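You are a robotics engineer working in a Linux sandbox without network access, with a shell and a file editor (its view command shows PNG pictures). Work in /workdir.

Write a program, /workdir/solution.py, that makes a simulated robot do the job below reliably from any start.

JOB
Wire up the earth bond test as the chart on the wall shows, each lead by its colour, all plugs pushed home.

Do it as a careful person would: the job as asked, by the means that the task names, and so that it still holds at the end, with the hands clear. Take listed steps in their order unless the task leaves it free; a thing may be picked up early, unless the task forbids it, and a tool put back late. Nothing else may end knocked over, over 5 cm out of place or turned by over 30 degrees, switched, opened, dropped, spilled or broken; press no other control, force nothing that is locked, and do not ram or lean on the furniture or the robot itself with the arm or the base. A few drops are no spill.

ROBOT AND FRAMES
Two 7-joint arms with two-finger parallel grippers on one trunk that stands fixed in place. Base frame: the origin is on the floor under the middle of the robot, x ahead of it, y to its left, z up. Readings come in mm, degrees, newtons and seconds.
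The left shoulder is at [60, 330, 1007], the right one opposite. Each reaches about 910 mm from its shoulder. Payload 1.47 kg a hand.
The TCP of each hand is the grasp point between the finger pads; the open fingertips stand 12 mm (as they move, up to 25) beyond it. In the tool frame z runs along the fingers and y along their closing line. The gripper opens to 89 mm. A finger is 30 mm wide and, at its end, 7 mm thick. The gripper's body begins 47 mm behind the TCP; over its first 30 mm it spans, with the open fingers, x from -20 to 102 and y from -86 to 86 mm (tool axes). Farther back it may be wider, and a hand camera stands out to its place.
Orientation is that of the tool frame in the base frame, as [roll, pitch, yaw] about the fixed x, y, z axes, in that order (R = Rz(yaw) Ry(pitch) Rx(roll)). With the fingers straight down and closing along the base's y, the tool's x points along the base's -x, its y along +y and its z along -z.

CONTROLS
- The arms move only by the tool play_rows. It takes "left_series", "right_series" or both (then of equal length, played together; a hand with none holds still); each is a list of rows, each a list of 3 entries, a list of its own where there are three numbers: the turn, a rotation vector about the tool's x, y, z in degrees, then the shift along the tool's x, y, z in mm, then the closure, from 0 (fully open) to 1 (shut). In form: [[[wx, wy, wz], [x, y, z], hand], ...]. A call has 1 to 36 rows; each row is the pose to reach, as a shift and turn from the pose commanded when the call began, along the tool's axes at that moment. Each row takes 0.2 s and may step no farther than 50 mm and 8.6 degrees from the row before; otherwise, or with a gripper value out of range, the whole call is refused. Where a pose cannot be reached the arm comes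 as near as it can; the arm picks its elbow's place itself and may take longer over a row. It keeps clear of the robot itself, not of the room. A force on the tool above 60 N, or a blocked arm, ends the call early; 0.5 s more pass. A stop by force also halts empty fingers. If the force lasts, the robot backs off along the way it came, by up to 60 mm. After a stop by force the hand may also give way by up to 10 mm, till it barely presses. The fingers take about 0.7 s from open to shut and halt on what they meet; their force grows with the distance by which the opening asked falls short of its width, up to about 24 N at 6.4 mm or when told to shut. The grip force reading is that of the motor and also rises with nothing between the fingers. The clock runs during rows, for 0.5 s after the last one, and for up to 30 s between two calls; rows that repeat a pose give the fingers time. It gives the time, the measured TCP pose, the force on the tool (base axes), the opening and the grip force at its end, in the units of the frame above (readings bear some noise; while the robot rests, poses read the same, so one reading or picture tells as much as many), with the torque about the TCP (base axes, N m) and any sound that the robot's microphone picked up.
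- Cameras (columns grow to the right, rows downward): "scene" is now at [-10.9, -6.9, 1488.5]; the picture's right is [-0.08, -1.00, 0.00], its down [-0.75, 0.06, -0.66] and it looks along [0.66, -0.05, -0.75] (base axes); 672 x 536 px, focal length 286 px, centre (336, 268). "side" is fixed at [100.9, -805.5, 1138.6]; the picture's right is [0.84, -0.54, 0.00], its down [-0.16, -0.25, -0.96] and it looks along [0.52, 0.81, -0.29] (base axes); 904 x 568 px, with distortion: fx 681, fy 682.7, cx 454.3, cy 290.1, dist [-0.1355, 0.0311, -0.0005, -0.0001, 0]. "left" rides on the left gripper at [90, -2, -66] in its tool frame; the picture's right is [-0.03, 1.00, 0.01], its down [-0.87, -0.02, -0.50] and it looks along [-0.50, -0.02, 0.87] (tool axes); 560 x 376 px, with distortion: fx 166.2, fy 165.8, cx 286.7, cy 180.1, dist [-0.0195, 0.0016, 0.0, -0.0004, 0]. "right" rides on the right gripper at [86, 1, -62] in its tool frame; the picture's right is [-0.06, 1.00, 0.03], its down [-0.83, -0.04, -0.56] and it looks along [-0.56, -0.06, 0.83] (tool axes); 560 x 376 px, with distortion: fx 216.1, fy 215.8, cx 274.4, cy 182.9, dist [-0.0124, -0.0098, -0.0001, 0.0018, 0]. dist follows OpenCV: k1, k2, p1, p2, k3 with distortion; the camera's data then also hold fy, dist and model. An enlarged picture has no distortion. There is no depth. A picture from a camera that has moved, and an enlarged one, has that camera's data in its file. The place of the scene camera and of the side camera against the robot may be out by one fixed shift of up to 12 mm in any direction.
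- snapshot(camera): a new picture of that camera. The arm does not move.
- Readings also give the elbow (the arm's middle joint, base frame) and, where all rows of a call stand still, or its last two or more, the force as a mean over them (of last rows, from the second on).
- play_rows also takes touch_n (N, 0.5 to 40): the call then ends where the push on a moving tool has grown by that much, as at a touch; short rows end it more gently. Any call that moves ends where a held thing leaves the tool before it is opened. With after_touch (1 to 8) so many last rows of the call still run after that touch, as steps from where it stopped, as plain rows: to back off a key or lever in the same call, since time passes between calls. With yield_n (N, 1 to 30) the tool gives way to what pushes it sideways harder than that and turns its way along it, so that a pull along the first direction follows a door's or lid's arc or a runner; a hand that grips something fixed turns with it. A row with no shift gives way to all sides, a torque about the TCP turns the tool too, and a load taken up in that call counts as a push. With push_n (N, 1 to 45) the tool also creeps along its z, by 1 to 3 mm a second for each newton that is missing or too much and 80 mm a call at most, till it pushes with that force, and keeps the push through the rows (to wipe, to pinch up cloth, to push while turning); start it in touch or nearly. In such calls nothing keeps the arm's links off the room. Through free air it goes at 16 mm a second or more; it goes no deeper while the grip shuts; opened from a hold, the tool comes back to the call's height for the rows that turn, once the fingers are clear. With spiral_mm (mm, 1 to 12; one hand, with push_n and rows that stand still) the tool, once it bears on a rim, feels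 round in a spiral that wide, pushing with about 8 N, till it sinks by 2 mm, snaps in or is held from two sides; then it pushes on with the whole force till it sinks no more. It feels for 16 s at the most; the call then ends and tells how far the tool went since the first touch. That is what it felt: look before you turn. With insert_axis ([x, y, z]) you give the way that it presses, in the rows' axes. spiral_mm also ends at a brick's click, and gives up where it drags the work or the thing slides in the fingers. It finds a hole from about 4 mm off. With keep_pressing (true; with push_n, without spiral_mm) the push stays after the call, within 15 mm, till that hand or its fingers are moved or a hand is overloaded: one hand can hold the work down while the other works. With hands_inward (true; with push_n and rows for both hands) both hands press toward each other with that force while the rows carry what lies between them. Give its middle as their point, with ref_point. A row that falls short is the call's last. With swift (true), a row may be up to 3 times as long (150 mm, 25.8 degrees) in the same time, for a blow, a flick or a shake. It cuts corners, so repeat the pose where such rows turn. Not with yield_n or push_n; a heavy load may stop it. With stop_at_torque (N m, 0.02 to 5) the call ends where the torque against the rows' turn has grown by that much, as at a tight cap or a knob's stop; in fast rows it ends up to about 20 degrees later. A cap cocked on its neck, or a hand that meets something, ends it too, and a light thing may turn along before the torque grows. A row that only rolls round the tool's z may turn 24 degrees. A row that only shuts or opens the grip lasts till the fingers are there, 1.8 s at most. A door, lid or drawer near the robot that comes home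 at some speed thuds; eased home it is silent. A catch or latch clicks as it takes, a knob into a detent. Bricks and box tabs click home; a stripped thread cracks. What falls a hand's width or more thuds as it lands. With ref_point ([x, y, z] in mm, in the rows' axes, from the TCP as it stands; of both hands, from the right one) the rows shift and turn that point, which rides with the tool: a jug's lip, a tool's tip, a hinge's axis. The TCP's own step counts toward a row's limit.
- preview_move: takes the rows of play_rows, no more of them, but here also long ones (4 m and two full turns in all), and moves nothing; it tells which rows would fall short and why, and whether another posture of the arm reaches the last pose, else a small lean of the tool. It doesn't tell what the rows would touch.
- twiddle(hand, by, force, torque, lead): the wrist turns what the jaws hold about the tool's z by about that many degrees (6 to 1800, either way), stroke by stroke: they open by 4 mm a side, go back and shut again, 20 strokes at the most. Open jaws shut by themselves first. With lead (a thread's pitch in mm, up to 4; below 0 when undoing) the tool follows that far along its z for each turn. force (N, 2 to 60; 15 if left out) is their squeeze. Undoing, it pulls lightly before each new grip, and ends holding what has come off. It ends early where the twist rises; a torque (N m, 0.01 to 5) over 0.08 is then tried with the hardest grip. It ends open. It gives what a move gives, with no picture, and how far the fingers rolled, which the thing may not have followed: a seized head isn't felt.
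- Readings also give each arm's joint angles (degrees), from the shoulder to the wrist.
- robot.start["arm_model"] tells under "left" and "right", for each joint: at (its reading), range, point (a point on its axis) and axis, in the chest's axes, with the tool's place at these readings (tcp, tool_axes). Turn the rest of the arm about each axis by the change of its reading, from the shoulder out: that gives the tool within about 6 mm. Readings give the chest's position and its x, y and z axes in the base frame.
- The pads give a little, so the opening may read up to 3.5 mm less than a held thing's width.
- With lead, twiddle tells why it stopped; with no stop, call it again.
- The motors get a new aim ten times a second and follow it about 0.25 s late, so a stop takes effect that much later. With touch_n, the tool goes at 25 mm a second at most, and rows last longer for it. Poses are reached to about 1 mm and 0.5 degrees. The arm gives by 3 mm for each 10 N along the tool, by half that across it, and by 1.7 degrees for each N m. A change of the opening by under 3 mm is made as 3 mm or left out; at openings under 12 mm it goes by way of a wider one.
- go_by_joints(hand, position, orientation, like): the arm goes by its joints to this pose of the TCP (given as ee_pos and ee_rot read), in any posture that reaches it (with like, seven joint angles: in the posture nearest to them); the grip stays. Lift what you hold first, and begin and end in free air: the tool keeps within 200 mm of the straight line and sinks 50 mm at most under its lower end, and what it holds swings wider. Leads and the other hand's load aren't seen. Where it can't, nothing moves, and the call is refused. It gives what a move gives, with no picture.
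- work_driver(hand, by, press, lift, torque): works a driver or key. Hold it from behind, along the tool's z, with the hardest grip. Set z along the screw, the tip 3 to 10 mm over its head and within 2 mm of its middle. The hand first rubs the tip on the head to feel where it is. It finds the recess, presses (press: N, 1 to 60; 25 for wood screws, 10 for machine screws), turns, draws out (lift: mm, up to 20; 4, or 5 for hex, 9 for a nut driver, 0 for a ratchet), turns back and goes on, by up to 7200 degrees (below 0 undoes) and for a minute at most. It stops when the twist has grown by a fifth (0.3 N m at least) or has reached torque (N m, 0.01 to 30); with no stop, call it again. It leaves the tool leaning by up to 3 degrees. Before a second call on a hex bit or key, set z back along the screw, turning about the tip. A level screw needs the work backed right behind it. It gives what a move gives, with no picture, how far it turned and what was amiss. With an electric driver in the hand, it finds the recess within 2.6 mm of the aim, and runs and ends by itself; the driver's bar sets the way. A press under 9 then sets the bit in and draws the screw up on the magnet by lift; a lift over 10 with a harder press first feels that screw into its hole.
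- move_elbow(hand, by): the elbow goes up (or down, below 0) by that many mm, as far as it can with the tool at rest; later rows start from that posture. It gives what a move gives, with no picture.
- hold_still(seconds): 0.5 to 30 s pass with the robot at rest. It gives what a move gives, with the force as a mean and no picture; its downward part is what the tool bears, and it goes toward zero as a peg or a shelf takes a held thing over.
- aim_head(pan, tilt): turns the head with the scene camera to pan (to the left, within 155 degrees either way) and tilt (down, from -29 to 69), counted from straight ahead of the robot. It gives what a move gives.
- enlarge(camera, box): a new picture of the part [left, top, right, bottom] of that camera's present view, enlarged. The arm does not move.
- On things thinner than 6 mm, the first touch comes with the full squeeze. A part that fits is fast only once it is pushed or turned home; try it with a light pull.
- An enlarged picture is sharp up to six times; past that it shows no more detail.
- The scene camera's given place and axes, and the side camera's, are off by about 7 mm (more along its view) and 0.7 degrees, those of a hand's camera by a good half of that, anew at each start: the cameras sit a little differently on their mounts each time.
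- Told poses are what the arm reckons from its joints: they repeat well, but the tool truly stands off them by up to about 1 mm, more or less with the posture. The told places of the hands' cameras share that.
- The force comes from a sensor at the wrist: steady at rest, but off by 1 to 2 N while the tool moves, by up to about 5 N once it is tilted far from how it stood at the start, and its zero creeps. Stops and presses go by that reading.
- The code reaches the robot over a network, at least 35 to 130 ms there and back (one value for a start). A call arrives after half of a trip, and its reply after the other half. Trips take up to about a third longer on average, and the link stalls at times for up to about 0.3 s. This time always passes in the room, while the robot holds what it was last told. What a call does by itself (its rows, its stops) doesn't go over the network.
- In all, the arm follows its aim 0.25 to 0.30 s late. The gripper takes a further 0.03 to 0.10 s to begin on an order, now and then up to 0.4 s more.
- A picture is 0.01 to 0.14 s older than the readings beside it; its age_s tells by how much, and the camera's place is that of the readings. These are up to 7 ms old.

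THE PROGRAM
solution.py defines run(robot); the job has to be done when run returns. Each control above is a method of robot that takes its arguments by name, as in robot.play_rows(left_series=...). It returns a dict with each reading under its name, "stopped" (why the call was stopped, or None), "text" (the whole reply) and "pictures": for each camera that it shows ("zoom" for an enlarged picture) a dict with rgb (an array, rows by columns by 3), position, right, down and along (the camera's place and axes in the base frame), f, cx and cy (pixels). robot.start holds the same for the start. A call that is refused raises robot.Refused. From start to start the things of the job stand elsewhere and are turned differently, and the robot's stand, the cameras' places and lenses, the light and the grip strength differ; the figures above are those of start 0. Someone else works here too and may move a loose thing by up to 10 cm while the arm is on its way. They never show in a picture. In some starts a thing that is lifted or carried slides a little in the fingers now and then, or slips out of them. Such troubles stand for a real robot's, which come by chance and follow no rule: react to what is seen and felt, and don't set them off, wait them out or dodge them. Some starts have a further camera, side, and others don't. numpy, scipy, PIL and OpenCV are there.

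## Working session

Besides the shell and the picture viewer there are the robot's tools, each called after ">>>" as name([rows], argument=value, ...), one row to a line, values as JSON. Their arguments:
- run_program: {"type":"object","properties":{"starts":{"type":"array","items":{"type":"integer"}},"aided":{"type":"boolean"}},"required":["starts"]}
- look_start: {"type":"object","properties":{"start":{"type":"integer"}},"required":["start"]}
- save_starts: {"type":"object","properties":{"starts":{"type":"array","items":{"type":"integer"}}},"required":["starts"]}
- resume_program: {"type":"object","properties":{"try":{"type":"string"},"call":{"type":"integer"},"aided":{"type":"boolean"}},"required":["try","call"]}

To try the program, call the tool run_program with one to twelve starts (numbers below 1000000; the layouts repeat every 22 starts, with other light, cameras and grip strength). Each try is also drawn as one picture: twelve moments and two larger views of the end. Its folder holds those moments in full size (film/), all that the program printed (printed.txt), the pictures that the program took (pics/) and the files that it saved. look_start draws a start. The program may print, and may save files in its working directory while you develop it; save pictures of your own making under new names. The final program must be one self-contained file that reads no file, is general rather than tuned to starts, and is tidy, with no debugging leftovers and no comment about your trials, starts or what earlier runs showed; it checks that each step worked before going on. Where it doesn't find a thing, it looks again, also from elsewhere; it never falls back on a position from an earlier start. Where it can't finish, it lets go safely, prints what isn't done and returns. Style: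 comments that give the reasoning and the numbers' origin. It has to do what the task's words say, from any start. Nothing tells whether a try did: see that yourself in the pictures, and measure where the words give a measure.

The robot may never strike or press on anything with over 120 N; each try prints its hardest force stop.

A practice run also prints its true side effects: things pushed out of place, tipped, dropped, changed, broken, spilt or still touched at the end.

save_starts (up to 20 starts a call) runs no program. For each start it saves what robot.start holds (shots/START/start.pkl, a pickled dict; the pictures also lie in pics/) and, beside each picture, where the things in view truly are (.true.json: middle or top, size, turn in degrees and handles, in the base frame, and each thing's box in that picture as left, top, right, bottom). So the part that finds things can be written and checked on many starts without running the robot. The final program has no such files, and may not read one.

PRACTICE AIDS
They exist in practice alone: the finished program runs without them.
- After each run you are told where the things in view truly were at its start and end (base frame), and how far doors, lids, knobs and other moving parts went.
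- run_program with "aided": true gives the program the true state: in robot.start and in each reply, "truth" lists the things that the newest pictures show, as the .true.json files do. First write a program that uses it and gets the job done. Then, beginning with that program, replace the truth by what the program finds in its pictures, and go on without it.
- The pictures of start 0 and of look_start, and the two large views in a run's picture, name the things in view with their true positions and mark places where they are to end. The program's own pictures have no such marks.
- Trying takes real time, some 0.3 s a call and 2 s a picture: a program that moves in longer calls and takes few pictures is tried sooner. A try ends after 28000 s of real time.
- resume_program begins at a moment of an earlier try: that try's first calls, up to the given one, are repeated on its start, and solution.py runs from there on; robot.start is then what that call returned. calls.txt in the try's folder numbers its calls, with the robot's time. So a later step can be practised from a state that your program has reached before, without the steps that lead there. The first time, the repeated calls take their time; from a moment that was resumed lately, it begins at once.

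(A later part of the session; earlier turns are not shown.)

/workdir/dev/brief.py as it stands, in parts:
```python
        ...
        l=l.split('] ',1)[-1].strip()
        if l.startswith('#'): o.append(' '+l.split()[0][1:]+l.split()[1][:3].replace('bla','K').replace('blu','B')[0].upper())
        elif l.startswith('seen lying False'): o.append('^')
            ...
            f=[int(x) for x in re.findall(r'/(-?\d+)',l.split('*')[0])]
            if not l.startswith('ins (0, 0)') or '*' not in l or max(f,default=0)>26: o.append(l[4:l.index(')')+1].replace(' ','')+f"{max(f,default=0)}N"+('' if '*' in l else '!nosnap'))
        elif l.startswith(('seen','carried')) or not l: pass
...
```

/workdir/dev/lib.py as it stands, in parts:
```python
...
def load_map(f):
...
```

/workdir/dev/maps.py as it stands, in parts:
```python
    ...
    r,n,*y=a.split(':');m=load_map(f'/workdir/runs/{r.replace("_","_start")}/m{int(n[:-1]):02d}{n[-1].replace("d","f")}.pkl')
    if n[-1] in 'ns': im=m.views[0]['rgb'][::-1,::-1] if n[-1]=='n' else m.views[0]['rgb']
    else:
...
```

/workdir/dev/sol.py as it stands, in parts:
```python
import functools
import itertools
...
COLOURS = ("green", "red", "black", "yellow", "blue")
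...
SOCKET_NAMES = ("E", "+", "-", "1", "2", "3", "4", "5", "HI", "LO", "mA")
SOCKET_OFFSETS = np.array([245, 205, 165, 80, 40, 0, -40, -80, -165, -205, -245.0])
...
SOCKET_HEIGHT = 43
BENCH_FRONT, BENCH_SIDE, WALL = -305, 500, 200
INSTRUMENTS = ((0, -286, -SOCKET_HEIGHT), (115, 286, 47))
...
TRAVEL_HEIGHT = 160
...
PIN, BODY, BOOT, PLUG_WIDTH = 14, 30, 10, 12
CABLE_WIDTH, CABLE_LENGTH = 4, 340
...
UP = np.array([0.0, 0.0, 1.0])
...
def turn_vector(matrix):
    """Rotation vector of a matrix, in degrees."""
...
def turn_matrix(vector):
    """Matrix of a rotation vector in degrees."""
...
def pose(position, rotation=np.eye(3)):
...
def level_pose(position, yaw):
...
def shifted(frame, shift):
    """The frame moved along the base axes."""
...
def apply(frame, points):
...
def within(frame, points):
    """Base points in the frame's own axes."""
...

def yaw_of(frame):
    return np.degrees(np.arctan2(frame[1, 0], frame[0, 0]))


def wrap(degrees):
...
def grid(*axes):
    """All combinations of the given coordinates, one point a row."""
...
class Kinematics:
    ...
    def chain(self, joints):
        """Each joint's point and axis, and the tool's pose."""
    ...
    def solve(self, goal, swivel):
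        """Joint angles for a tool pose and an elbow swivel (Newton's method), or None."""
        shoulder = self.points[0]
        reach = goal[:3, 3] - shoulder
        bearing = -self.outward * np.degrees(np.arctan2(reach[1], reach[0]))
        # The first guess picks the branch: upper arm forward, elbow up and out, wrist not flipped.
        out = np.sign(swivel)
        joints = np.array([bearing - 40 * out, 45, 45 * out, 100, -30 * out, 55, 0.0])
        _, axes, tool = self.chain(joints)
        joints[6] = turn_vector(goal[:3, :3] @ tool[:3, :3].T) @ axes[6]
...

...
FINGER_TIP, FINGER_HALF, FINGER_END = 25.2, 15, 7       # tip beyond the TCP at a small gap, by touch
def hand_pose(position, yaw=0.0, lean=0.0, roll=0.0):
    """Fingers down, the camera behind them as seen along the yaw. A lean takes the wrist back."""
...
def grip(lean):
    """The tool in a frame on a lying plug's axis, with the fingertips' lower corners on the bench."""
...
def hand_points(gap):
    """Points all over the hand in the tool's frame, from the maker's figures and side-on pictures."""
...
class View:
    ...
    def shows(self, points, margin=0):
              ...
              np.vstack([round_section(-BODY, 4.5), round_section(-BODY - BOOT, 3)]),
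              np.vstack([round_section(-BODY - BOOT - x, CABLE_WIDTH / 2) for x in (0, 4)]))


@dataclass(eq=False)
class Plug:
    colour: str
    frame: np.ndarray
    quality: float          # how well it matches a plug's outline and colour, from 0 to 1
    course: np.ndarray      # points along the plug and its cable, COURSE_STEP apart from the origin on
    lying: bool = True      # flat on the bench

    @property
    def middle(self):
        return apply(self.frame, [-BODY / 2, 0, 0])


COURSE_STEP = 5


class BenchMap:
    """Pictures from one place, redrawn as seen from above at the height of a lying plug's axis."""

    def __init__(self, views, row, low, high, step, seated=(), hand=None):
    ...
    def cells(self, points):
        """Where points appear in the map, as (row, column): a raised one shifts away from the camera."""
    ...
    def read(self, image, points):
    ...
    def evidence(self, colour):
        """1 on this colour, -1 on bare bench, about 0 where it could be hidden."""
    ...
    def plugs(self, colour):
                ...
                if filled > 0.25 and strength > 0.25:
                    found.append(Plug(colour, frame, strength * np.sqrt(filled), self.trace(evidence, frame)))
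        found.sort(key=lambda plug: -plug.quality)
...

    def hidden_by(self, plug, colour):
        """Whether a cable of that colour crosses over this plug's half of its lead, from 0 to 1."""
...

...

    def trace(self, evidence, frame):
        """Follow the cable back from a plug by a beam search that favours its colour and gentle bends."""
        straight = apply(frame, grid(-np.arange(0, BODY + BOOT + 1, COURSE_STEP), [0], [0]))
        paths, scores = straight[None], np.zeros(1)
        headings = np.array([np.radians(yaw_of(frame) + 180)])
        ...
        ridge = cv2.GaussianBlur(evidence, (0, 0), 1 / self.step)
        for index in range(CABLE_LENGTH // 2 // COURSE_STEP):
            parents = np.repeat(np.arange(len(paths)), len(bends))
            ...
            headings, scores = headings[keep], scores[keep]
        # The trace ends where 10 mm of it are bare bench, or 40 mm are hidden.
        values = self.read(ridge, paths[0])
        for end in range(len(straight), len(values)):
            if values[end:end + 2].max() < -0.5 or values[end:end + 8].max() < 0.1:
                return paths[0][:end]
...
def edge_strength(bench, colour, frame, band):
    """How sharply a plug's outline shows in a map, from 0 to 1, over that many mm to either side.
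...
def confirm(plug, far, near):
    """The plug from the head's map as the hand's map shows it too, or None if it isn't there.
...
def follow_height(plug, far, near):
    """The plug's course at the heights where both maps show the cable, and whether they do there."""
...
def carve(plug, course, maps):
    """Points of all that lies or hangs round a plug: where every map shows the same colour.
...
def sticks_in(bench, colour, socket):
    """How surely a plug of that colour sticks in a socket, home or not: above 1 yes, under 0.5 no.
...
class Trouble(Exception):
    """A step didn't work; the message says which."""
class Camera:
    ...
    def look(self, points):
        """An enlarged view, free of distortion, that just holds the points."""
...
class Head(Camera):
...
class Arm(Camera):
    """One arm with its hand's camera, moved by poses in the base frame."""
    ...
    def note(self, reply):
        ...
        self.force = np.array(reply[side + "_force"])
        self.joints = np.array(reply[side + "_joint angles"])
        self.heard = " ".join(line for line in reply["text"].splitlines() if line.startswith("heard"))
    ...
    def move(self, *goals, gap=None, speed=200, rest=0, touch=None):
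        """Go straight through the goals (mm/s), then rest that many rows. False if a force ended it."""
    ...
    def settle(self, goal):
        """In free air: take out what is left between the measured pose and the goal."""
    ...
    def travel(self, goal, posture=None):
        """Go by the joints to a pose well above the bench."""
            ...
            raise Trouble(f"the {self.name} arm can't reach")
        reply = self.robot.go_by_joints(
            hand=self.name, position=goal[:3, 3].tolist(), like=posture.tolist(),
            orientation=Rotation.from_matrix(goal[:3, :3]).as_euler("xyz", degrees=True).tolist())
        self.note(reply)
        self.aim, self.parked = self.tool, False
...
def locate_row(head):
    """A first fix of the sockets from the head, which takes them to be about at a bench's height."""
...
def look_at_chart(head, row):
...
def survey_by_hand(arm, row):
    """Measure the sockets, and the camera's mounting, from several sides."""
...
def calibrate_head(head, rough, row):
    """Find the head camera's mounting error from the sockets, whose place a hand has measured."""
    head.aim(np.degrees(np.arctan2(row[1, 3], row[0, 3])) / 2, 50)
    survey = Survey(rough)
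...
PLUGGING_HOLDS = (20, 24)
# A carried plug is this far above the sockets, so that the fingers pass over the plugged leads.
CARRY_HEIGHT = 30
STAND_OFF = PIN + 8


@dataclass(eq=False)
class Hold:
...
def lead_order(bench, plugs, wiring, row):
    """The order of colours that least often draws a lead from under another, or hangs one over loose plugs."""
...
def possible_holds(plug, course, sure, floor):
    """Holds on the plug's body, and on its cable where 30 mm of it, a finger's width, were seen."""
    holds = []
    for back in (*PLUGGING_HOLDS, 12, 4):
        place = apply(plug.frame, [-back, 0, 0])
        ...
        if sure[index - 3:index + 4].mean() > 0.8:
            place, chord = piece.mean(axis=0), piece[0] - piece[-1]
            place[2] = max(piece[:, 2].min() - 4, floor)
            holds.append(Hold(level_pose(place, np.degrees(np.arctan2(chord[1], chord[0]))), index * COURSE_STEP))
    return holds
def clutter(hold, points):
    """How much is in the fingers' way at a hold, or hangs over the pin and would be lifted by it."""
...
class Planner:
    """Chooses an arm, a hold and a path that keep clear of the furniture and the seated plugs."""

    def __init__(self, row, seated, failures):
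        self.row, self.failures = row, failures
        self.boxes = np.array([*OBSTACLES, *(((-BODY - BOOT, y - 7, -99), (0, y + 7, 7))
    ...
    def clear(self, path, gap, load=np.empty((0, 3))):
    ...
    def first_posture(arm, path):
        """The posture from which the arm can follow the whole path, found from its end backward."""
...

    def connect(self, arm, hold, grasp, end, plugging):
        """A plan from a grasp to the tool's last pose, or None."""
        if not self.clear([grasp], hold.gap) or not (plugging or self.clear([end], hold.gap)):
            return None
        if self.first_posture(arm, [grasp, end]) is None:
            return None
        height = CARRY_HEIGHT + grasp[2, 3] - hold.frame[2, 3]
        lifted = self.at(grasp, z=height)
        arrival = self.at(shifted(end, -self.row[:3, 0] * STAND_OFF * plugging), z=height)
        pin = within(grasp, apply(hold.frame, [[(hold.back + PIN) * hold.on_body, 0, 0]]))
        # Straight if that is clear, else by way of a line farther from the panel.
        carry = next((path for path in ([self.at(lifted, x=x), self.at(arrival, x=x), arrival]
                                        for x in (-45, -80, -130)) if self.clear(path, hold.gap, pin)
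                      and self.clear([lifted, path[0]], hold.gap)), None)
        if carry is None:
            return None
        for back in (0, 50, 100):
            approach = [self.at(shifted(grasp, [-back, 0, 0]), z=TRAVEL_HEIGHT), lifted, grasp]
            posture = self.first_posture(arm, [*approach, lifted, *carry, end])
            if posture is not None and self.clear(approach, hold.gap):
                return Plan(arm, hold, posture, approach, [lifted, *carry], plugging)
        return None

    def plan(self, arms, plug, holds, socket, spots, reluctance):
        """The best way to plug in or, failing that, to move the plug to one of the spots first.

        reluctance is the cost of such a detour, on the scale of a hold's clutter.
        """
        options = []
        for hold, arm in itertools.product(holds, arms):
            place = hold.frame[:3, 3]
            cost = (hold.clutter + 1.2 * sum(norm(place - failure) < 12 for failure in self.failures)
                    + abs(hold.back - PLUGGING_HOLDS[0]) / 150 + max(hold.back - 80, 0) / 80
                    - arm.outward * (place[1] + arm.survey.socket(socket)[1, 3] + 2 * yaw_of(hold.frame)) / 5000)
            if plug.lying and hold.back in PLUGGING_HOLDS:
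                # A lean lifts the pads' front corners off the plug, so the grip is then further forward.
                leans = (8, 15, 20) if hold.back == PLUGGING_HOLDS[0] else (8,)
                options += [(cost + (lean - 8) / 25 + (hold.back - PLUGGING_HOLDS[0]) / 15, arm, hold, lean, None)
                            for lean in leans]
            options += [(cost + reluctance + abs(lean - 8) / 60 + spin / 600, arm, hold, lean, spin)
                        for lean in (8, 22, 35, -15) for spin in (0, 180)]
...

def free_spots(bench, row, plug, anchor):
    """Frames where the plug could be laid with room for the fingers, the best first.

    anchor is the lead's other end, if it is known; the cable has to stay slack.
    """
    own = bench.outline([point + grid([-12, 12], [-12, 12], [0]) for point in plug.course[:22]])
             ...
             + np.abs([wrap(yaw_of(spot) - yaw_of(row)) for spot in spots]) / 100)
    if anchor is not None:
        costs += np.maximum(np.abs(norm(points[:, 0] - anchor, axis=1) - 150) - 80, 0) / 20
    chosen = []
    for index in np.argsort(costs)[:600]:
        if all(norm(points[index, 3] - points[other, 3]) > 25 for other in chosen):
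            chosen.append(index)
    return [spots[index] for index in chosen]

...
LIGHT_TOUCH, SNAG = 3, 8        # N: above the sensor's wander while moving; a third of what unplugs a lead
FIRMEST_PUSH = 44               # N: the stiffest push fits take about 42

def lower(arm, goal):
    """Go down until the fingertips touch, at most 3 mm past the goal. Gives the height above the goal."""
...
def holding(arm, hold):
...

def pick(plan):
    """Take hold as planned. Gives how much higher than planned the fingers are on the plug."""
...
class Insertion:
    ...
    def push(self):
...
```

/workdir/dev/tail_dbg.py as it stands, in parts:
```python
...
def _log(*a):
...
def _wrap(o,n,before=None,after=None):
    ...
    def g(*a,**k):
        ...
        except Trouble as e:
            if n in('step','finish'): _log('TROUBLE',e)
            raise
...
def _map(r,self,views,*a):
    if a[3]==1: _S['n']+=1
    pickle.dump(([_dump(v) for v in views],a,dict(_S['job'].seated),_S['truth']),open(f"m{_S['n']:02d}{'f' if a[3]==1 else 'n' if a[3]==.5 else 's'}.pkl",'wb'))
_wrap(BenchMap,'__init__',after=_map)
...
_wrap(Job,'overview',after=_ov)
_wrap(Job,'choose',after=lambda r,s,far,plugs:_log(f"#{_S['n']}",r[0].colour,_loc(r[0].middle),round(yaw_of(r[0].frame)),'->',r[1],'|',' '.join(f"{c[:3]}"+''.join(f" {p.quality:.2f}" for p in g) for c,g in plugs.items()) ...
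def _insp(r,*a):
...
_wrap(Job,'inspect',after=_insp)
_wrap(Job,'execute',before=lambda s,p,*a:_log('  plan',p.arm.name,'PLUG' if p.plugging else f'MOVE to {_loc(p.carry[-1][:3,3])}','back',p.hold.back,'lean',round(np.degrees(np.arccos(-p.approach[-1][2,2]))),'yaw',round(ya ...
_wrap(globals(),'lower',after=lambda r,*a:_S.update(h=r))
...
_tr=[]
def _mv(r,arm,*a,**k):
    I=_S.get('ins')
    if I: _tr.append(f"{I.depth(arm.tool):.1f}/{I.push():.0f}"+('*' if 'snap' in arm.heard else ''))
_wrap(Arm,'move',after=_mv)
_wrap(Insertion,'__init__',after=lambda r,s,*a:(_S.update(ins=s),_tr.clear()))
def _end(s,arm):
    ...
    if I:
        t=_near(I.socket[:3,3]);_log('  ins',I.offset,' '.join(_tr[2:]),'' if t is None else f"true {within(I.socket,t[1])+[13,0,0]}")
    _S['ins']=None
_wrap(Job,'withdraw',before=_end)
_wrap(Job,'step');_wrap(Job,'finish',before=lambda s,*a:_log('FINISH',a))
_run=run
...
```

```bash
cd /workdir && cp -r src src_v1 && python3 - <<'E'
import re
def sub(f,a,b,n=1):
    s=open(f).read();assert s.count(a)>=1,(f,a);open(f,'w').write(s.replace(a,b,n))
f='src/50_map.py'
sub(f,'''    lying: bool = True      # flat on the bench

    @property
    def middle(self):
        return apply(self.frame, [-BODY / 2, 0, 0])


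COURSE_STEP = 5
''','''    lying: bool = True      # flat on the bench
    hidden: bool = False    # only guessed, from where its cable goes out of sight

    @property
    def middle(self):
        return apply(self.frame, [-BODY / 2, 0, 0])

    @property
    def curl(self):
        """By how many degrees the cable bends to the left on its way from the plug."""
        steps = np.diff(self.course, axis=0)
        return wrap(np.diff(np.degrees(np.arctan2(steps[:, 1], steps[:, 0])))).sum()
''')
sub(f,'''(0, 4)]))

''','''(0, 4)]))
COURSE_STEP = 5
PLUG_AXIS = grid(-np.arange(0, BODY + BOOT + 1, COURSE_STEP), [0], [0])

''')
sub(f,'''found.append(Plug(colour, frame, strength * np.sqrt(filled), self.trace(evidence, frame)))''',
'''course = self.trace(evidence, frame, CABLE_LENGTH // 2)
                    found.append(Plug(colour, frame, strength * np.sqrt(filled), course))''')
sub(f,'''    def hidden_by(self''','''    def far_end(self, colour, socket):
        """A guess at the loose plug of a lead, by following the cable from its plug in a socket."""
        boot = self.place(self.cells(apply(socket, PLUG_AXIS[-1])))
        start = level_pose(boot, yaw_of(socket)) @ pose(-PLUG_AXIS[-1])
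        course = self.trace(self.evidence(colour), start, CABLE_LENGTH)[::-1]
        frame = level_pose(course[0], bearing(course[0] - course[4])) @ pose(-PLUG_AXIS[-1])
        return Plug(colour, frame, 0, np.vstack([apply(frame, PLUG_AXIS), course[1:35]]), lying=False, hidden=True)

    def hidden_by(self''')
sub(f,'def trace(self, evidence, frame):','def trace(self, evidence, frame, length):')
sub(f,'''        straight = apply(frame, grid(-np.arange(0, BODY + BOOT + 1, COURSE_STEP), [0], [0]))
        paths, scores = straight[None], np.zeros(1)''','''        paths, scores = apply(frame, PLUG_AXIS)[None], np.zeros(1)''')
sub(f,'range(CABLE_LENGTH // 2 // COURSE_STEP)','range(length // COURSE_STEP)')
sub(f,'or 40 mm are hidden','or 90 mm are hidden')
sub(f,'range(len(straight), len(values))','range(len(PLUG_AXIS), len(values))')
sub(f,'values[end:end + 8]','values[end:end + 18]')
f='src/10_geometry.py'
sub(f,'''def yaw_of(frame):
    return np.degrees(np.arctan2(frame[1, 0], frame[0, 0]))''','''def bearing(vector):
    return np.degrees(np.arctan2(vector[..., 1], vector[..., 0]))


def yaw_of(frame):
    return bearing(frame[:3, 0])''')
sub('src/50_map.py','''        steps = np.diff(self.course, axis=0)
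        return wrap(np.diff(np.degrees(np.arctan2(steps[:, 1], steps[:, 0])))).sum()''','''        return wrap(np.diff(bearing(np.diff(self.course, axis=0)))).sum()''')
f='src/20_kinematics.py'
sub(f,'''        reach = goal[:3, 3] - shoulder
        bearing = -self.outward * np.degrees(np.arctan2(reach[1], reach[0]))
''','''        inward = -self.outward * bearing(goal[:3, 3] - shoulder)
''')
sub(f,'[bearing - 40','[inward - 40')
sub('src/65_calibrate.py','np.degrees(np.arctan2(row[1, 3], row[0, 3]))','bearing(row[:3, 3])')
f='src/60_arm.py'
sub(f,'''        self.joints = np''','''        self.torque = np.array(reply[side + "_wrist_torque"])
        self.joints = np''')
sub(f,'''        reply = self.robot.go_by_joints(
            hand=self.name, position=goal[:3, 3].tolist(), like=posture.tolist(),
            orientation=Rotation.from_matrix(goal[:3, :3]).as_euler("xyz", degrees=True).tolist())
''','''        go = functools.partial(
            self.robot.go_by_joints, hand=self.name, position=goal[:3, 3].tolist(), like=posture.tolist(),
            orientation=Rotation.from_matrix(goal[:3, :3]).as_euler("xyz", degrees=True).tolist())
        try:
            reply = go()
        except self.robot.Refused:
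            # From higher up and nearer the goal, the joints have more room to swing.
            halfway = (self.tool[:3, 3] + goal[:3, 3]) / 2
            self.move(shifted(self.tool, 60 * UP), pose(halfway + 60 * UP, self.tool[:3, :3]))
            reply = go()
''')
f='src/55_stereo.py'
s=open(f).read()
s+='''def seat_depth(bench, colour, socket):
    """How far the plug in a socket stands out of it, as a depth: 0 is home. Needs a view from above."""
    shifts = grid(np.arange(-12, 2.1, 0.5), [-0.6, 0, 0.6], [0])
    return max(shifts, key=lambda shift: edge_strength(bench, colour, socket @ pose(shift), 1))[0]


'''
open(f,'w').write(s)

f='src/70_plan.py'
sub(f,'''STAND_OFF = PIN + 8
''','''STAND_OFF = PIN + 8
# Held by its cable farther back than this, a plug isn't lifted off the bench but trails behind the hand.
LIFTING_HOLD = 75
''')
sub(f,'''@dataclass(eq=False)
class Plan:''','''@dataclass(eq=False)
class Target:
    socket: int
    other_end: np.ndarray = None    # where the cable leaves the lead's other plug, if that is known
    tethered: bool = False          # that plug is in its socket


@dataclass(eq=False)
class Plan:''')
sub(f,'''    for back in (*PLUGGING_HOLDS, 12, 4):''','''    for back in () if plug.hidden else (*PLUGGING_HOLDS, 12, 4):''')
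sub(f,'''            place, chord = piece.mean(axis=0), piece[0] - piece[-1]
''','''            place = piece.mean(axis=0)
''')
sub(f,'np.degrees(np.arctan2(chord[1], chord[0]))','bearing(piece[0] - piece[-1])')
sub(f,'''    def __init__(self, row, seated, failures):
        self.row, self.failures = row, failures''','''    def __init__(self, row, arms, seated, failures):
        self.row, self.arms, self.failures = row, arms, failures''')
s=open(f).read()
a=s.index('    def connect(');b=s.index('def free_spots')
s=s[:a]+'''    def connect(self, arm, hold, grasp, end, plugging):
        """A plan from a grasp to the tool's last pose, or None."""
        if not self.clear([grasp], hold.gap) or not (plugging or self.clear([end], hold.gap)):
            return None
        if self.first_posture(arm, [grasp, end]) is None:
            return None
        height = CARRY_HEIGHT + grasp[2, 3] - hold.frame[2, 3]
        above = self.at(grasp, z=height)
        # Drawn back to where the fingers came down, the pin can't pick up a cable as it rises.
        drawn = shifted(grasp, 3 * UP - 24 * hold.frame[:3, 0])
        leaving = [drawn, self.at(drawn, z=height)]
        if not (hold.on_body and self.clear([grasp, *leaving], hold.gap)):
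            leaving = [above]
        arrival = self.at(shifted(end, -self.row[:3, 0] * STAND_OFF * plugging), z=height)
        pin = within(grasp, apply(hold.frame, [[(hold.back + PIN) * hold.on_body, 0, 0]]))
        # Straight if that is clear, else by way of a line farther from the panel.
        for x in (-45, -80, -130):
            path = [self.at(leaving[-1], x=x), self.at(arrival, x=x), arrival]
            if self.clear(path, hold.gap, pin) and self.clear([leaving[-1], path[0]], hold.gap):
                break
        else:
            return None
        for back in (0, 50, 100):
            approach = [self.at(shifted(grasp, [-back, 0, 0]), z=TRAVEL_HEIGHT), above, grasp]
            posture = self.first_posture(arm, [*approach, leaving[-1], *path, end])
            if posture is not None and self.clear(approach, hold.gap):
                return Plan(arm, hold, posture, approach, leaving + path, plugging)
        return None

    def handy(self, spot, socket):
        """Whether a plug laid there could be plugged in next, even if its cable turns it a little."""
        def reaches(arm, yaw, lean):
            held = pose([-PLUGGING_HOLDS[0], 0, 0]) @ grip(lean)
            path = [spot @ level_pose([0, 0, 0], yaw) @ held, arm.survey.socket(socket) @ held]
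            return self.first_posture(arm, path) is not None

        return all(any(reaches(arm, yaw, lean) for lean in (8, 20) for arm in self.arms) for yaw in (-20, 20))

    def destinations(self, plug, hold, spots, target):
        """Where the hold has to go to bring the plug to each spot, as far as the bench and the cable allow."""
        for spot in spots:
            way_back = plug.frame[:3, 3] - spot[:3, 3]
            if hold.back < LIFTING_HOLD and not plug.hidden:
                place = spot @ inv(level_pose([*plug.frame[:2, 3], hold.frame[2, 3]], yaw_of(plug.frame))) @ hold.frame
            elif norm(way_back) > 40:
                place = level_pose(spot[:3, 3], bearing(way_back)) @ pose([10 - hold.back, 0, 0])
            else:
                continue
            # The plug's own 40 mm are left as slack, for the bends at both ends.
            taut = target.tethered and norm(place[:3, 3] - target.other_end) > CABLE_LENGTH - hold.back - 15
            if not taut and within(self.row, place[:3, 3])[0] > BENCH_FRONT + 10:
                yield place

    def plan(self, arms, plug, holds, target, spots, reluctance):
        """The best way to plug in or, failing that, to move the plug to one of spots() first.

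        reluctance is the cost of such a detour, on the scale of a hold's clutter.
        """
        options = []
        for hold, arm in itertools.product(holds, arms):
            place, socket = hold.frame[:3, 3], arm.survey.socket(target.socket)
            cost = (hold.clutter + 1.2 * sum(norm(place - failure) < 12 for failure in self.failures)
                    + abs(hold.back - PLUGGING_HOLDS[0]) / 150 + max(hold.back - LIFTING_HOLD, 0) / 100
                    - arm.outward * (place[1] + socket[1, 3] + 2 * yaw_of(hold.frame)) / 5000)
            if plug.lying and hold.back in PLUGGING_HOLDS:
                # A lean lifts the pads' front corners off the plug, so the grip is then further forward.
                leans = (8, 15, 20) if hold.back == PLUGGING_HOLDS[0] else (8,)
                options += [(cost + (lean - 8) / 25 + (hold.back - PLUGGING_HOLDS[0]) / 15, arm, hold, lean, None)
                            for lean in leans]
            options += [(cost + reluctance + abs(lean - 8) / 60 + spin / 600, arm, hold, lean, spin)
                        for lean in (8, 22, 35, -15) for spin in (0, 180)]
        for _, arm, hold, lean, spin in sorted(options, key=lambda option: option[0]):
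            held = level_pose([0, 0, 0], spin or 0) @ grip(lean)
            grasp = hold.frame @ held
            if not self.clear([grasp], hold.gap) or arm.kinematics.posture(grasp) is None:
                continue
            if spin is None:
                places = [arm.survey.socket(target.socket) @ pose([-hold.back, 0, 0])]
            else:
                places = itertools.islice(self.destinations(plug, hold, spots(), target), 10)
            for place in places:
                plan = self.connect(arm, hold, grasp, place @ held, spin is None)
                if plan:
                    return plan
        raise Trouble(f"no way was found to take the {plug.colour} plug")

    def nearest_first(self, point):
        return sorted(self.arms, key=lambda arm: -arm.outward * point[1])

    def behind(self, socket):
        """A plan to come down behind the plug in a socket."""
        arms = self.nearest_first(apply(self.row, [0, SOCKET_OFFSETS[socket], 0]))
        for lean, arm in itertools.product((8, 20), arms):
            hold = Hold(arm.survey.socket(socket) @ BOOT_HOLD, 0)
            grasp = hold.frame @ grip(lean)
            plan = self.connect(arm, hold, grasp, shifted(grasp, 15 * self.row[:3, 0]), True)
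            if plan:
                return plan
        raise Trouble(f"socket {SOCKET_NAMES[socket]} is out of reach")

    def viewpoint(self, arms, point):
        """An arm and a pose whose camera looks down on the point, from beside the head's line of sight."""
        x, y, _ = within(self.row, point)
        outward = 1 if point[1] > 0 else -1
        for ahead, aside, lean in ((40, 40, -5), (20, 60, 0), (0, 80, 8), (-30, 90, 15), (-70, 90, 25)):
            for arm, side in itertools.product(arms, (outward, -outward)):
                tool = self.row @ hand_pose([x + ahead, y + side * aside, TRAVEL_HEIGHT], 0, lean)
                if self.clear([tool], 20) and arm.kinematics.posture(tool) is not None:
                    return arm, tool
        raise Trouble("no hand can look there")


'''+s[b:]
s=s.replace('''def free_spots(bench, row, plug, anchor):
    """Frames where the plug could be laid with room for the fingers, the best first.

    anchor is the lead's other end, if it is known; the cable has to stay slack.
    """''','''def free_spots(bench, row, plug, target):
    """Frames where the plug could be laid with room for the fingers, the best first."""''')
s=s.replace('''    if anchor is not None:
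        costs += np.maximum(np.abs(norm(points[:, 0] - anchor, axis=1) - 150) - 80, 0) / 20
    chosen = []
    for index in np.argsort(costs)[:600]:
        if all(norm(points[index, 3] - points[other, 3]) > 25 for other in chosen):
            chosen.append(index)
''','''    costs += np.abs(within(row, points[:, 3])[:, 1] - SOCKET_OFFSETS[target.socket]) / 600
    if target.other_end is not None:        # the cable should stay slack
        costs += np.maximum(np.abs(norm(points[:, 0] - target.other_end, axis=1) - 150) - 80, 0) / 20
    chosen = []
    for index in np.argsort(costs)[:1200]:
        if not chosen or norm(points[index, 3] - points[chosen, 3], axis=1).min() > 25:
            chosen.append(index)
''')
s=s.replace('''# A carried plug is this far''','''# Behind a plug that sticks in its socket: on its boot, with the fingers just clear of its body.
BOOT_HOLD = pose([-BODY - FINGER_HALF - 6, 0, -3])
# A carried plug is this far''')
open(f,'w').write(s)

f='src/80_skills.py'
s=open(f).read()
a=s.index('def pick(')
s=s[:a]+'''def hover(plan):
    """Bring the opened fingers above the hold."""
    arm, (high, above, _) = plan.arm, plan.approach
    arm.travel(high, plan.posture)
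    arm.move(above, gap=plan.hold.gap, rest=1)
    if norm(arm.tool[:3, 3] - above[:3, 3]) > 3:
        raise Trouble("the hand didn't get above the plug")


def pick(plan):
    """Take hold as planned. Gives how much higher than planned the fingers are on the plug."""
    arm = plan.arm
    hover(plan)
    height = lower(arm, plan.approach[-1])
    if height > CABLE_WIDTH + 2:
        raise Trouble("something is under the fingers")
    arm.move(shifted(arm.aim, 0.7 * UP))        # so that the fingers don't scrape as they shut
    arm.move(gap=0, rest=1)
    if not holding(arm, plan.hold):
        raise Trouble(f"the fingers shut to {arm.gap} mm")
    # Up to 2 mm may as well be the survey's error. The pin then sags by about as much as the hand rose.
    return 2 * 0.7 + (height if height > 2 else height / 2)


def carry(plan):
    for goal in plan.carry:
        if norm(goal - plan.arm.aim) > 0.01:
            free = plan.arm.move(goal, touch=SNAG)
            if not holding(plan.arm, plan.hold):
                raise Trouble("the lead slipped out of the fingers")
            if not free:
                raise Trouble("the lead is caught")


class Insertion:
    """Puts a held plug into a socket. Depths are the plug's shoulder's: 0 is home, -PIN the first touch.

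    held is the tool's pose in the plug's frame, as far as it is known.
    """

    # Where to feel for the hole (mm, to the left and up); its mouth catches the pin from about 1.3 mm off.
    # The fingers centre the plug from side to side, but it can sit askew between them, so the search is
    # mostly up and down.
    PROBES = np.vstack([grid([0], [0, 2, -2, 4, -4]), grid([2, -2], [1, -1]), grid([0], [6, -6, 8, -8, 10, -10])])

    def __init__(self, arm, socket, held):
        self.arm, self.socket, self.held = arm, socket, held
        self.unloaded = arm.force, arm.torque
        self.snapped = False

    def at(self, depth):
        return self.socket @ pose([depth, 0, 0]) @ self.held

    def depth(self):
        return within(self.socket, (self.arm.tool @ inv(self.held))[:3, 3])[0]

    def load(self):
        """The force on the plug (N) and the torque about the socket's mouth (N m), in the socket's axes."""
        force = self.arm.force - self.unloaded[0]
        lever = (self.arm.tool[:3, 3] - self.socket[:3, 3]) / 1000
        torque = self.arm.torque - self.unloaded[1] + np.cross(lever, force)
        return force @ self.socket[:3, :3], torque @ self.socket[:3, :3]

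    def creep(self, goal, touch=None):
        done = self.arm.move(goal, speed=8, touch=touch)
        self.snapped |= "snap" in self.arm.heard
        return done

    def correct(self, shift, spin):
        """Shift the hand across the socket (mm) and turn it about the pin's end (degrees about y and z)."""
        self.held = pose([PIN - 2, *shift], turn_matrix([0, *spin])) @ pose([2 - PIN, 0, 0]) @ self.held

    def caught(self):
        """Whether the pin is in the hole: only then does it resist a step aside (about 1.5 N a mm)."""
        start = self.arm.tool
        self.creep(shifted(start, self.socket[:3, :3] @ [-1.2, 4, 0]))
        resisted = self.load()[0][1] < -2
        if resisted:
            self.creep(start)
        return resisted

    def find_hole(self):
        arm, straight = self.arm, self.held
        if not arm.move(self.at(-STAND_OFF), touch=SNAG):
            raise Trouble("something is in front of the socket")
        for left, up in self.PROBES:
            # The first millimetre may be a shift; more means that the plug has pivoted in the fingers.
            self.held = straight
            pivoted = up - np.clip(up / 2, -1, 1)
            self.correct([left, up], [-np.degrees(pivoted / (PIN + PLUGGING_HOLDS[0])), 0])
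            arm.settle(self.at(-PIN - 6))
            if arm.gap < PLUG_WIDTH - 2:
                raise Trouble("the plug slipped out of the fingers")
            self.unloaded = arm.force, arm.torque
            # The pin slides in with about 6 N for all but its last 5 mm; on the rim it stops at once.
            self.creep(self.at(-5), touch=9)
            if self.snapped or self.caught():
                return
            arm.move(self.at(-STAND_OFF), speed=30, rest=1)
        raise Trouble("the pin didn't find the hole")

    def at_panel(self):
        points = within(self.socket, apply(self.arm.tool, hand_points(PLUG_WIDTH)))
        return points[points[:, 2] < INSTRUMENTS[1][2] + 5, 0].max() > -1.5

    def press_home(self):
        """Push on in steps of about 6 N until the plug snaps in. Ends with the arm relaxed.

        The pin jams if it is 2 degrees out of line, so the hand gives way to side forces and torques.
        """
        depth = self.depth()
        for _ in range(30):
            force, torque = self.load()
            if self.snapped or -force[0] > FIRMEST_PUSH or self.at_panel():
                break
            self.correct(0.4 * force[1:], 4 * np.clip(torque[1:], -0.6, 0.6))
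            depth += 2.5 * (norm(torque[1:]) < 0.2)
            if not self.creep(self.at(depth)):
                break
        if self.snapped:
            self.creep(self.at(depth + 4.5))        # the stop lies 1.5 mm past the snap
        # With the push still on the arm's spring, the hand would jump at the panel as it lets go.
        self.arm.move(shifted(self.arm.tool, -0.5 * self.socket[:3, 0]), speed=20, rest=1)
        return self.snapped


def regrip(arm, tool):
    """Shut the fingers at another place on a plug that sticks in its socket."""
    arm.move(gap=20, rest=1)
    if not arm.move(tool, touch=SNAG):
        raise Trouble("something is in the fingers' way")
    arm.move(gap=0, rest=1)
    if arm.gap < CABLE_WIDTH:
        raise Trouble("no plug was felt in the socket")


def push_from_behind(plan, socket):
    """Finish a plug that sticks in its socket, or else draw it out again.

    Shut on its tapered boot, the fingers can't slide along it.
    """
    arm, held = plan.arm, inv(plan.hold.frame) @ plan.approach[-1]
    arm.move(gap=20, rest=1)
    insertion = Insertion(arm, socket, BOOT_HOLD @ held)
    regrip(arm, insertion.at(0))
    if not insertion.press_home():
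        regrip(arm, socket @ pose([-PLUGGING_HOLDS[0], 0, 0]) @ held)
        arm.move(shifted(arm.aim, -40 * socket[:3, 0]), speed=10, touch=35)
        raise Trouble("the plug didn't go home")


def plug_in(plan, socket, raised_by):
    held = pose([-plan.hold.back, 0, raised_by]) @ inv(plan.hold.frame) @ plan.approach[-1]
    insertion = Insertion(plan.arm, socket, held)
    insertion.find_hole()
    if not insertion.press_home():
        push_from_behind(plan, socket)


'''
s=s.replace('FIRMEST_PUSH = 44               # N: the stiffest push fits take about 42','FIRMEST_PUSH = 42               # N: what the stiffest push fits take')
open(f,'w').write(s)
E
cat > src/90_job.py <<'E'
# ---------------------------------------------------------------- the job

class Job:
    """Works in rounds: look at the whole bench, then plug in one plug or lay one where it can be taken."""

    ROUNDS = 50         # ten plugs, with ample room for detours and second tries

    def __init__(self, robot):
        self.setbacks = (Trouble, robot.Refused)
        self.head = Head(robot)
        self.arms = [Arm(robot, "left"), Arm(robot, "right")]
        self.row, self.wiring = None, {}
        self.seated = {}                # socket: colour
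        self.failures = []              # places where a try went wrong
        self.repushed = []              # sockets whose plug was pushed again
        self.detours = dict.fromkeys(COLOURS, 0)

    def park(self):
        for arm in self.arms:
            arm.park()

    def prepare(self):
        """Read the chart, measure the sockets and calibrate the three cameras on them."""
        rough = locate_row(self.head)
        self.wiring = look_at_chart(self.head, rough)
        for arm in self.arms:
            survey_by_hand(arm, rough)
            arm.park()
        rows = [arm.survey.row for arm in self.arms]
        if norm(rows[0][:3, 3] - rows[1][:3, 3]) > 6:
            raise Trouble("the hands don't agree on where the sockets are")
        row = level_pose(np.mean(rows, axis=0)[:3, 3], np.mean([yaw_of(row) for row in rows]))
        calibrate_head(self.head, rough, row)
        self.row = row

    def planner(self):
        return Planner(self.row, self.arms, self.seated, self.failures)

    def open_sockets(self, colour):
        return [socket for socket in self.wiring[colour] if socket not in self.seated]

    def seats(self, *colours):
        """The frames of the filled sockets: all, or those of the given colours."""
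        return [self.head.survey.socket(socket) for socket, colour in self.seated.items()
                if colour in (colours or COLOURS)]

    def overview(self):
        """The head's map of the whole bench."""
        halves = [grid([BENCH_FRONT, 120], [-60 * side, BENCH_SIDE * side], [-SOCKET_HEIGHT]) for side in (1, -1)]
        return BenchMap([self.head.look(apply(self.row, half)) for half in halves], self.row,
                        (BENCH_FRONT - 15, -BENCH_SIDE), (170, BENCH_SIDE), 1, self.seats())

    def close_up(self, arm, tool, region, step):
        """A hand's map of what lies round the region's points."""
        arm.travel(tool)
        arm.move(gap=20, rest=1)
        corners = within(self.row, region)[:, :2]
        fingertips = apply(arm.tool, grid([FINGER_HALF], [-20, 20], [FINGER_TIP]))
        return BenchMap([arm.look(region)], self.row, corners.min(axis=0) - 20, corners.max(axis=0) + 20,
                        step, self.seats(), fingertips)

    def sweep(self):
        """Maps of the bench's thirds from the hands, for what the head can't see."""
        for across in (0, 310, -310):
            tool = self.row @ hand_pose([-90, across, 250], 0, 5)
            region = apply(self.row, grid([BENCH_FRONT, 60], [across - 190, across + 190], [-SOCKET_HEIGHT]))
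            arm = self.planner().nearest_first(tool[:3, 3])[0]
            if arm.kinematics.posture(tool) is not None:
                bench = self.close_up(arm, tool, region, 1)
                arm.park()
                yield bench

    def failures_at(self, plug):
        return sum(norm(plug.course - failure, axis=1).min() < 12 for failure in self.failures)

    def loose_plugs(self, bench):
        """The plugs that are still wanted, by colour, without those that have failed time and again."""
        plugs = {}
        for colour in filter(self.open_sockets, COLOURS):
            found = [plug for plug in bench.plugs(colour) if self.failures_at(plug) < 4]
            found.sort(key=lambda plug: 0.1 * self.failures_at(plug) - plug.quality)
            plugs[colour] = found[:len(self.open_sockets(colour))]
        return plugs

    def find_plugs(self, far):
        """A map and the loose plugs in it. Where none shows from anywhere, the cables lead to them."""
        for bench in itertools.chain([far], self.sweep()):
            plugs = self.loose_plugs(bench)
            if any(plugs.values()):
                return bench, plugs
        self.failures.clear()
        return far, {colour: [far.far_end(colour, seat) for seat in self.seats(colour)] for colour in plugs}

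    def choose(self, far, plugs):
        """The next plug and its target."""
        options = []
        for rank, colour in enumerate(lead_order(far, plugs, self.wiring, self.row)):
            sockets = self.open_sockets(colour)
            for plug in plugs[colour]:
                other = next((other for other in plugs[colour] if other is not plug), None)
                cost = 0.8 * self.failures_at(plug) ** 2
                if len(sockets) == 1:
                    # A lead that is begun is finished first: till then it lies across the others.
                    tether = apply(self.seats(colour)[0], PLUG_AXIS[-1])
                    options.append((cost - 2, plug, Target(sockets[0], tether, tethered=True)))
                elif other is None:
                    socket = min(sockets, key=lambda i: norm(self.head.survey.socket(i)[:3, 3] - plug.middle))
                    options.append((cost + rank + 0.5, plug, Target(socket)))
                else:
                    # The left end goes to the left socket, or the loop gets twisted. The ends may lie
                    # crossed, so the way that the cable curls counts for more than where they are.
                    aside = (within(plug.frame, other.middle)[1] - within(other.frame, plug.middle)[1]) / 2
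                    right = other.curl - plug.curl + 90 * np.tanh(aside / 30) > 0
                    socket = sockets[int(right)]
                    # That end goes first which needn't pass over the other one.
                    room = (within(self.row, other.middle)[1] - SOCKET_OFFSETS[socket]) * (1 if right else -1)
                    cost += rank + np.clip((150 - room) / 300, 0, 0.9)
                    options.append((cost, plug, Target(socket, apply(other.frame, PLUG_AXIS[-1]))))
        if not options:
            raise Trouble("no loose plug was found")
        return min(options, key=lambda option: option[0])[1:]

    def inspect(self, arm, plug, far, others):
        """Look at a plug from above. Gives it anew, and its holds with what is in their way."""
        region = (plug.course[:26, None] + grid([-45, 45], [-45, 45], [0])).reshape(-1, 3)
        near = self.close_up(*self.planner().viewpoint([arm], plug.course[6]), region, 0.5)
        seen = plug if plug.hidden else confirm(plug, far, near)
        if seen is None:
            raise Trouble(f"the {plug.colour} plug isn't where it was seen")
        course, sure = follow_height(seen, far, near)
        pins = [apply(other.frame, grid(range(PIN), [-1, 0, 1], [-1, 1])) for other in others]
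        around = np.vstack([carve(seen, course, [far, near]), *pins])
        holds = possible_holds(seen, course, sure, far.frame[2, 3])
        for hold in holds:
            hold.clutter = clutter(hold, around)
        return seen, holds

    def step(self, far):
        """Plug in one plug, or lay one where it can be taken better."""
        bench, plugs = self.find_plugs(far)
        plug, target = self.choose(bench, plugs)
        others = [other for group in plugs.values() for other in group if other is not plug]
        planner = self.planner()

        @functools.cache
        def spots():
            free = free_spots(far, self.row, plug, target)
            return list(itertools.islice((spot for spot in free if planner.handy(spot, target.socket)), 24)) or free

        reluctance = 0.8 + 0.5 * self.detours[plug.colour]
        place = plug.course[0]
        try:
            holds = possible_holds(plug, plug.course, np.ones(len(plug.course)), bench.frame[2, 3])
            arm = planner.plan(self.arms, plug, holds, target, spots, reluctance).arm
            seen, holds = self.inspect(arm, plug, bench, others)
            plan = planner.plan([arm], seen, holds, target, spots, reluctance)
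            place = plan.hold.frame[:3, 3]
            with self.letting_go(plan, target.socket):
                raised_by = pick(plan)
                carry(plan)
                if plan.plugging:
                    plug_in(plan, arm.survey.socket(target.socket), raised_by)
                    self.seated[target.socket] = plug.colour
                self.detours[plug.colour] = 0 if plan.plugging else self.detours[plug.colour] + 1
        except self.setbacks:
            self.failures.append(place)
            raise

    def push_again(self, socket, colour):
        self.repushed.append(socket)
        self.seated.pop(socket, None)
        plan = self.planner().behind(socket)
        self.park()
        with self.letting_go(plan, socket):
            hover(plan)
            push_from_behind(plan, plan.arm.survey.socket(socket))
            self.seated[socket] = colour

    @contextlib.contextmanager
    def letting_go(self, plan, socket):
        """However the work on a plug ends, the hand is then empty and above the bench."""
        try:
            yield
        finally:
            if plan.arm.closure == 1 and plan.arm.gap > 0.5 and socket not in self.seated:
                self.put_down(plan)
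            self.withdraw(plan.arm)

    def put_down(self, plan):
        """Lower what is held on to the bench where it is, though not right at the panel."""
        arm, planner = plan.arm, self.planner()
        x, y, z = within(self.row, arm.tool[:3, 3])
        if x > -85 and abs(y) < INSTRUMENTS[1][1] and z > 5:
            arm.move(planner.at(arm.tool, x=-85), touch=SNAG)
        above_axis = plan.approach[-1][2, 3] - plan.hold.frame[2, 3]
        arm.move(planner.at(arm.tool, z=above_axis + PLUG_WIDTH / 2 - SOCKET_HEIGHT + 2), touch=SNAG)

    def withdraw(self, arm):
        """Let go and rise straight out of the leads, then on and a little back to where joint moves are safe."""
        planner = self.planner()
        if arm.closure == 1:
            arm.move(gap=max(arm.gap + 10, 20))
        for height, back in ((45, 0), (70, 0), (TRAVEL_HEIGHT, 40)):
            x, _, z = within(self.row, arm.tool[:3, 3])
            if z < height:
                # A twisted cable can wedge its plug between the fingers, so above the leads they open wide.
                wide = (gap for gap in (80, 60, 40) if z > 40 and planner.clear([arm.tool], gap))
                arm.move(planner.at(arm.tool, x - back, height), gap=next(wide, None),
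                         touch=None if back else SNAG)

    def check_seats(self, far):
        """Compare the sockets with the record. Gives one whose plug is in but not known to be home."""
        for colour, sockets in self.wiring.items():
            for socket in sockets:
                sureness = sticks_in(far, colour, self.head.survey.socket(socket))
                if socket not in self.seated:
                    if sureness > 1 and self.repushed.count(socket) < 3:
                        return socket, colour
                elif sureness < 0.5 and len(far.plugs(colour)) > len(self.open_sockets(colour)):
                    print(f"The {colour} plug has come out of socket {SOCKET_NAMES[socket]}.")
                    del self.seated[socket]
        return None

    def check_depths(self):
        """Look down on all plugs from close by. Gives one that a pull on its cable has drawn part way out."""
        for group in np.split(np.arange(len(SOCKET_OFFSETS)), [3, 8]):      # the three instruments
            sockets = [socket for socket in group if socket in self.seated]
            across = SOCKET_OFFSETS[group]
            region = apply(self.row, grid([-60, 30], [across.min() - 25, across.max() + 25], [0]))
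            planner, middle = self.planner(), region.mean(axis=0)
            arm, tool = planner.viewpoint(planner.nearest_first(middle), middle)
            near = self.close_up(arm, tool, region, 0.5)
            arm.park()
            for socket in sockets:
                depth = seat_depth(near, self.seated[socket], arm.survey.socket(socket))
                if depth < -2 and self.repushed.count(socket) < 2:
                    return socket, self.seated[socket]
        return None

    def work(self):
        """True once all plugs are home."""
        for _ in range(self.ROUNDS):
            try:
                self.park()
                if self.row is None:
                    self.prepare()
                far = self.overview()
                proud = self.check_seats(far)
                if proud is None and any(map(self.open_sockets, COLOURS)):
                    self.step(far)
                    continue
                proud = proud or self.check_depths()
                if proud is None:
                    return True
                self.push_again(*proud)
            except self.setbacks as trouble:
                print(f"Trying again: {trouble}.")
        return False


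def run(robot):
    job = Job(robot)
    if job.work():
        print("All five leads are plugged in as the chart shows.")
        return
    with contextlib.suppress(*job.setbacks):
        job.park()
    missing = [f"{colour} in {SOCKET_NAMES[socket]}" for colour in job.wiring for socket in job.open_sockets(colour)]
    print("Not done:", ", ".join(missing) or ("the last check of the plugs" if job.wiring else "any of the leads"))
E
sed -i 's/^import functools/import contextlib\nimport functools/' src/00_head.py
python3 - <<'E'
def sub(f,a,b,n=1):
    s=open(f).read();assert s.count(a)>=1,(f,a);open(f,'w').write(s.replace(a,b,n))
f='/workdir/dev/tail_dbg.py'
sub(f,"if n in('step','finish')","if n in('step','push_again','prepare','check_depths')")
sub(f,"""    if a[3]==1: _S['n']+=1
""","""    if len(views)==2: _S['n']+=1;_S['k']=0
    else: _S['k']+=1
""")
sub(f,"""{'f' if a[3]==1 else 'n' if a[3]==.5 else 's'}""","""{'fnopqrstu'[_S['k']]}""")
sub(f,"'->',r[1],","'->',r[1].socket,'HIDDEN'*r[0].hidden,")
sub(f,"_wrap(Job,'execute',before=lambda s,p,*a:","_wrap(globals(),'pick',before=lambda p:")
sub(f,"""f"{I.depth(arm.tool):.1f}/{I.push():.0f}"+""","""f"{I.depth():.1f}/{-I.load()[0][0]:.0f}"+(f"y{I.load()[0][1]:.0f}" if abs(I.load()[0][1])>1.5 else '')+(f"M{I.load()[1][1]*10:.0f},{I.load()[1][2]*10:.0f}" if norm(I.load()[1][1:])>.15 else '')+""")
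sub(f,"if I: _tr.append","if I and k.get('speed')==8: _tr.append")
sub(f,"(_S.update(ins=s),_tr.clear())","(_S.update(ins=s,h0=s.held),_tr.append('|'))")
sub(f,"""_log('  ins',I.offset,' '.join(_tr[2:]),""","""_log('  ins',f"p{_S.get('pr',0)}",' '.join(_tr),'turn',turn_vector((I.held@inv(_S['h0']))[:3,:3])[1:],""")
sub(f,"    _S['ins']=None","    _S['ins']=None;_tr.clear();_S['pr']=0")
sub(f,"_wrap(Job,'step');_wrap(Job,'finish',","_wrap(Insertion,'caught',after=lambda r,s:_S.update(pr=_S.get('pr',0)+(not r)))\n_wrap(globals(),'seat_depth',after=lambda r,*a:_S.setdefault('dp',[]).append(float(r)))\n_wrap(Job,'check_depths',after=lambda r,s:_log('DEPTHS',*_S.pop('dp')))\n_wrap(Job,'step');_wrap(Job,'prepare');_wrap(Job,'push_again',")
f='/workdir/dev/brief.py'
sub(f,"""if not l.startswith('ins (0, 0)') or '*' not in l or max(f,default=0)>26: o.append(l[4:l.index(')')+1].replace(' ','')+f"{max(f,default=0)}N"+""","""if not l.startswith('ins p0') or '*' not in l or max(f,default=0)>26 or l.count('|')>1: o.append('('+l.split()[1]+')'+'boot'*(l.count('|')>1)+f"{max(f,default=0)}N"+""")
sub(f,"[0].upper())","[0].upper()+'?'*('HIDDEN' in l))")
f='/workdir/dev/maps.py'
sub(f,"if n[-1] in 'ns': im=m.views[0]['rgb'][::-1,::-1] if n[-1]=='n' else m.views[0]['rgb']","if n[-1] in 'nopqrs': im=m.views[0]['rgb'][::-1,::-1]")
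E
dev/build.sh dev/tail_dbg.py; python3 -m pyflakes dev/sol.py 2>&1 | head
cat > /tmp/t.py <<'E'
import sys,time;sys.path.insert(0,'/workdir/dev')
from lib import *
from sol import *
class R:
    Refused=KeyError
def job_at(run,start,n):
    d=f'/workdir/runs/{run}_start{start}';m=load_map(f'{d}/m{n:02d}f.pkl')
    r=R();r.start=pickle.load(open(f'/workdir/shots/{start%22}/start.pkl','rb'));j=Job(r)
    st=pickle.load(open(glob.glob(d+'/state*.pkl')[0],'rb'));j.row=st['row'];j.wiring=st['wiring'];j.seated=m.seated_d
    for c,s in zip([j.head,*j.arms],st['sv']): c.survey.row,c.survey.correction,c.survey.deviations=s
    return j,m
if __name__=='__main__':
  for a in (('012',18,11),('012',12,4),('011',1,13),('012',14,15),('012',17,9),('012',17,7),('012',11,3)):
    j,m=job_at(*a);j.sweep=lambda:[];t=time.time()
    b,P=j.find_plugs(m);p,T=j.choose(b,P);pl=j.planner()
    free=free_spots(m,j.row,p,T);t1=time.time();sp=list(itertools.islice((s for s in free if pl.handy(s,T.socket)),24));t2=time.time()
    H=possible_holds(p,p.course,np.ones(len(p.course)),m.frame[2,3])
    try:
        q=pl.plan(j.arms,p,H,T,lambda:sp,.8);res=(q.arm.name,q.plugging,q.hold.back,within(j.row,q.hold.frame[:3,3]).round(),within(j.row,q.carry[-1][:3,3]).round(),round(yaw_of(q.approach[-1])%360-180),round(yaw_of(q.carry[-1])%360-180))
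    except Trouble as e: res=e
    print(a,p.colour,p.hidden,within(j.row,p.middle).round(),round(yaw_of(p.frame)),len(p.course),T.socket,len(free),len(sp),f'{t1-t:.1f} {t2-t1:.1f} {time.time()-t2:.1f}s',res)
E
cp /tmp/t.py dev/t_plan.py; python3 dev/t_plan.py
```

```text
python3.13: No module named pyflakes
('012', 18, 11) red True [-18. 117. -41.] -28 43 1 57 24 0.4 0.2 0.0s ('left', False, 70, array([-67., 141., -37.]), array([-125.,  150.,   51.]), -15, -18)
('012', 12, 4) black False [-37.  22. -37.] -8 43 6 57 24 1.3 0.2 0.0s ('right', False, 60, array([-79.,  34., -37.]), array([-138.,   -8.,   51.]), -3, 10)
('011', 1, 13) blue False [-148. -236.  -37.] 61 43 7 59 24 0.4 3.1 1.8s ('right', False, 20, array([-151., -240.,  -37.]), array([-141., -300.,   51.]), -119, -174)
('012', 14, 15) green False [-167.  354.  -37.] -39 43 3 52 24 0.4 0.6 1.9s ('left', False, 20, array([-170.,  357.,  -37.]), array([-141.,  310.,   51.]), 141, -174)
('012', 17, 9) red False [-105.  231.  -37.] 8 16 1 58 24 0.8 0.2 0.0s ('left', True, 20, array([-110.,  231.,  -37.]), array([-46., 205.,  51.]), 8, 5)
('012', 17, 7) red False [-92. 153. -37.] -2 43 5 65 24 0.7 0.3 0.0s ('left', True, 20, array([-97., 153., -37.]), array([-46.,  -0.,  51.]), -2, 5)
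('012', 11, 3) black False [-33.  90. -37.] 14 43 6 57 24 1.3 0.3 0.0s ('left', True, 20, array([-38.,  88., -37.]), array([-46., -40.,  51.]), 14, -4)
```

```bash
cd /workdir/dev;  python3 maps.py 3 520x390 012_11:1d:60 012_11:3d:60 012_17:1d:160 012_17:1f:160 012_17:7d:160 012_17:7f:160
```

```text
(no output)
```

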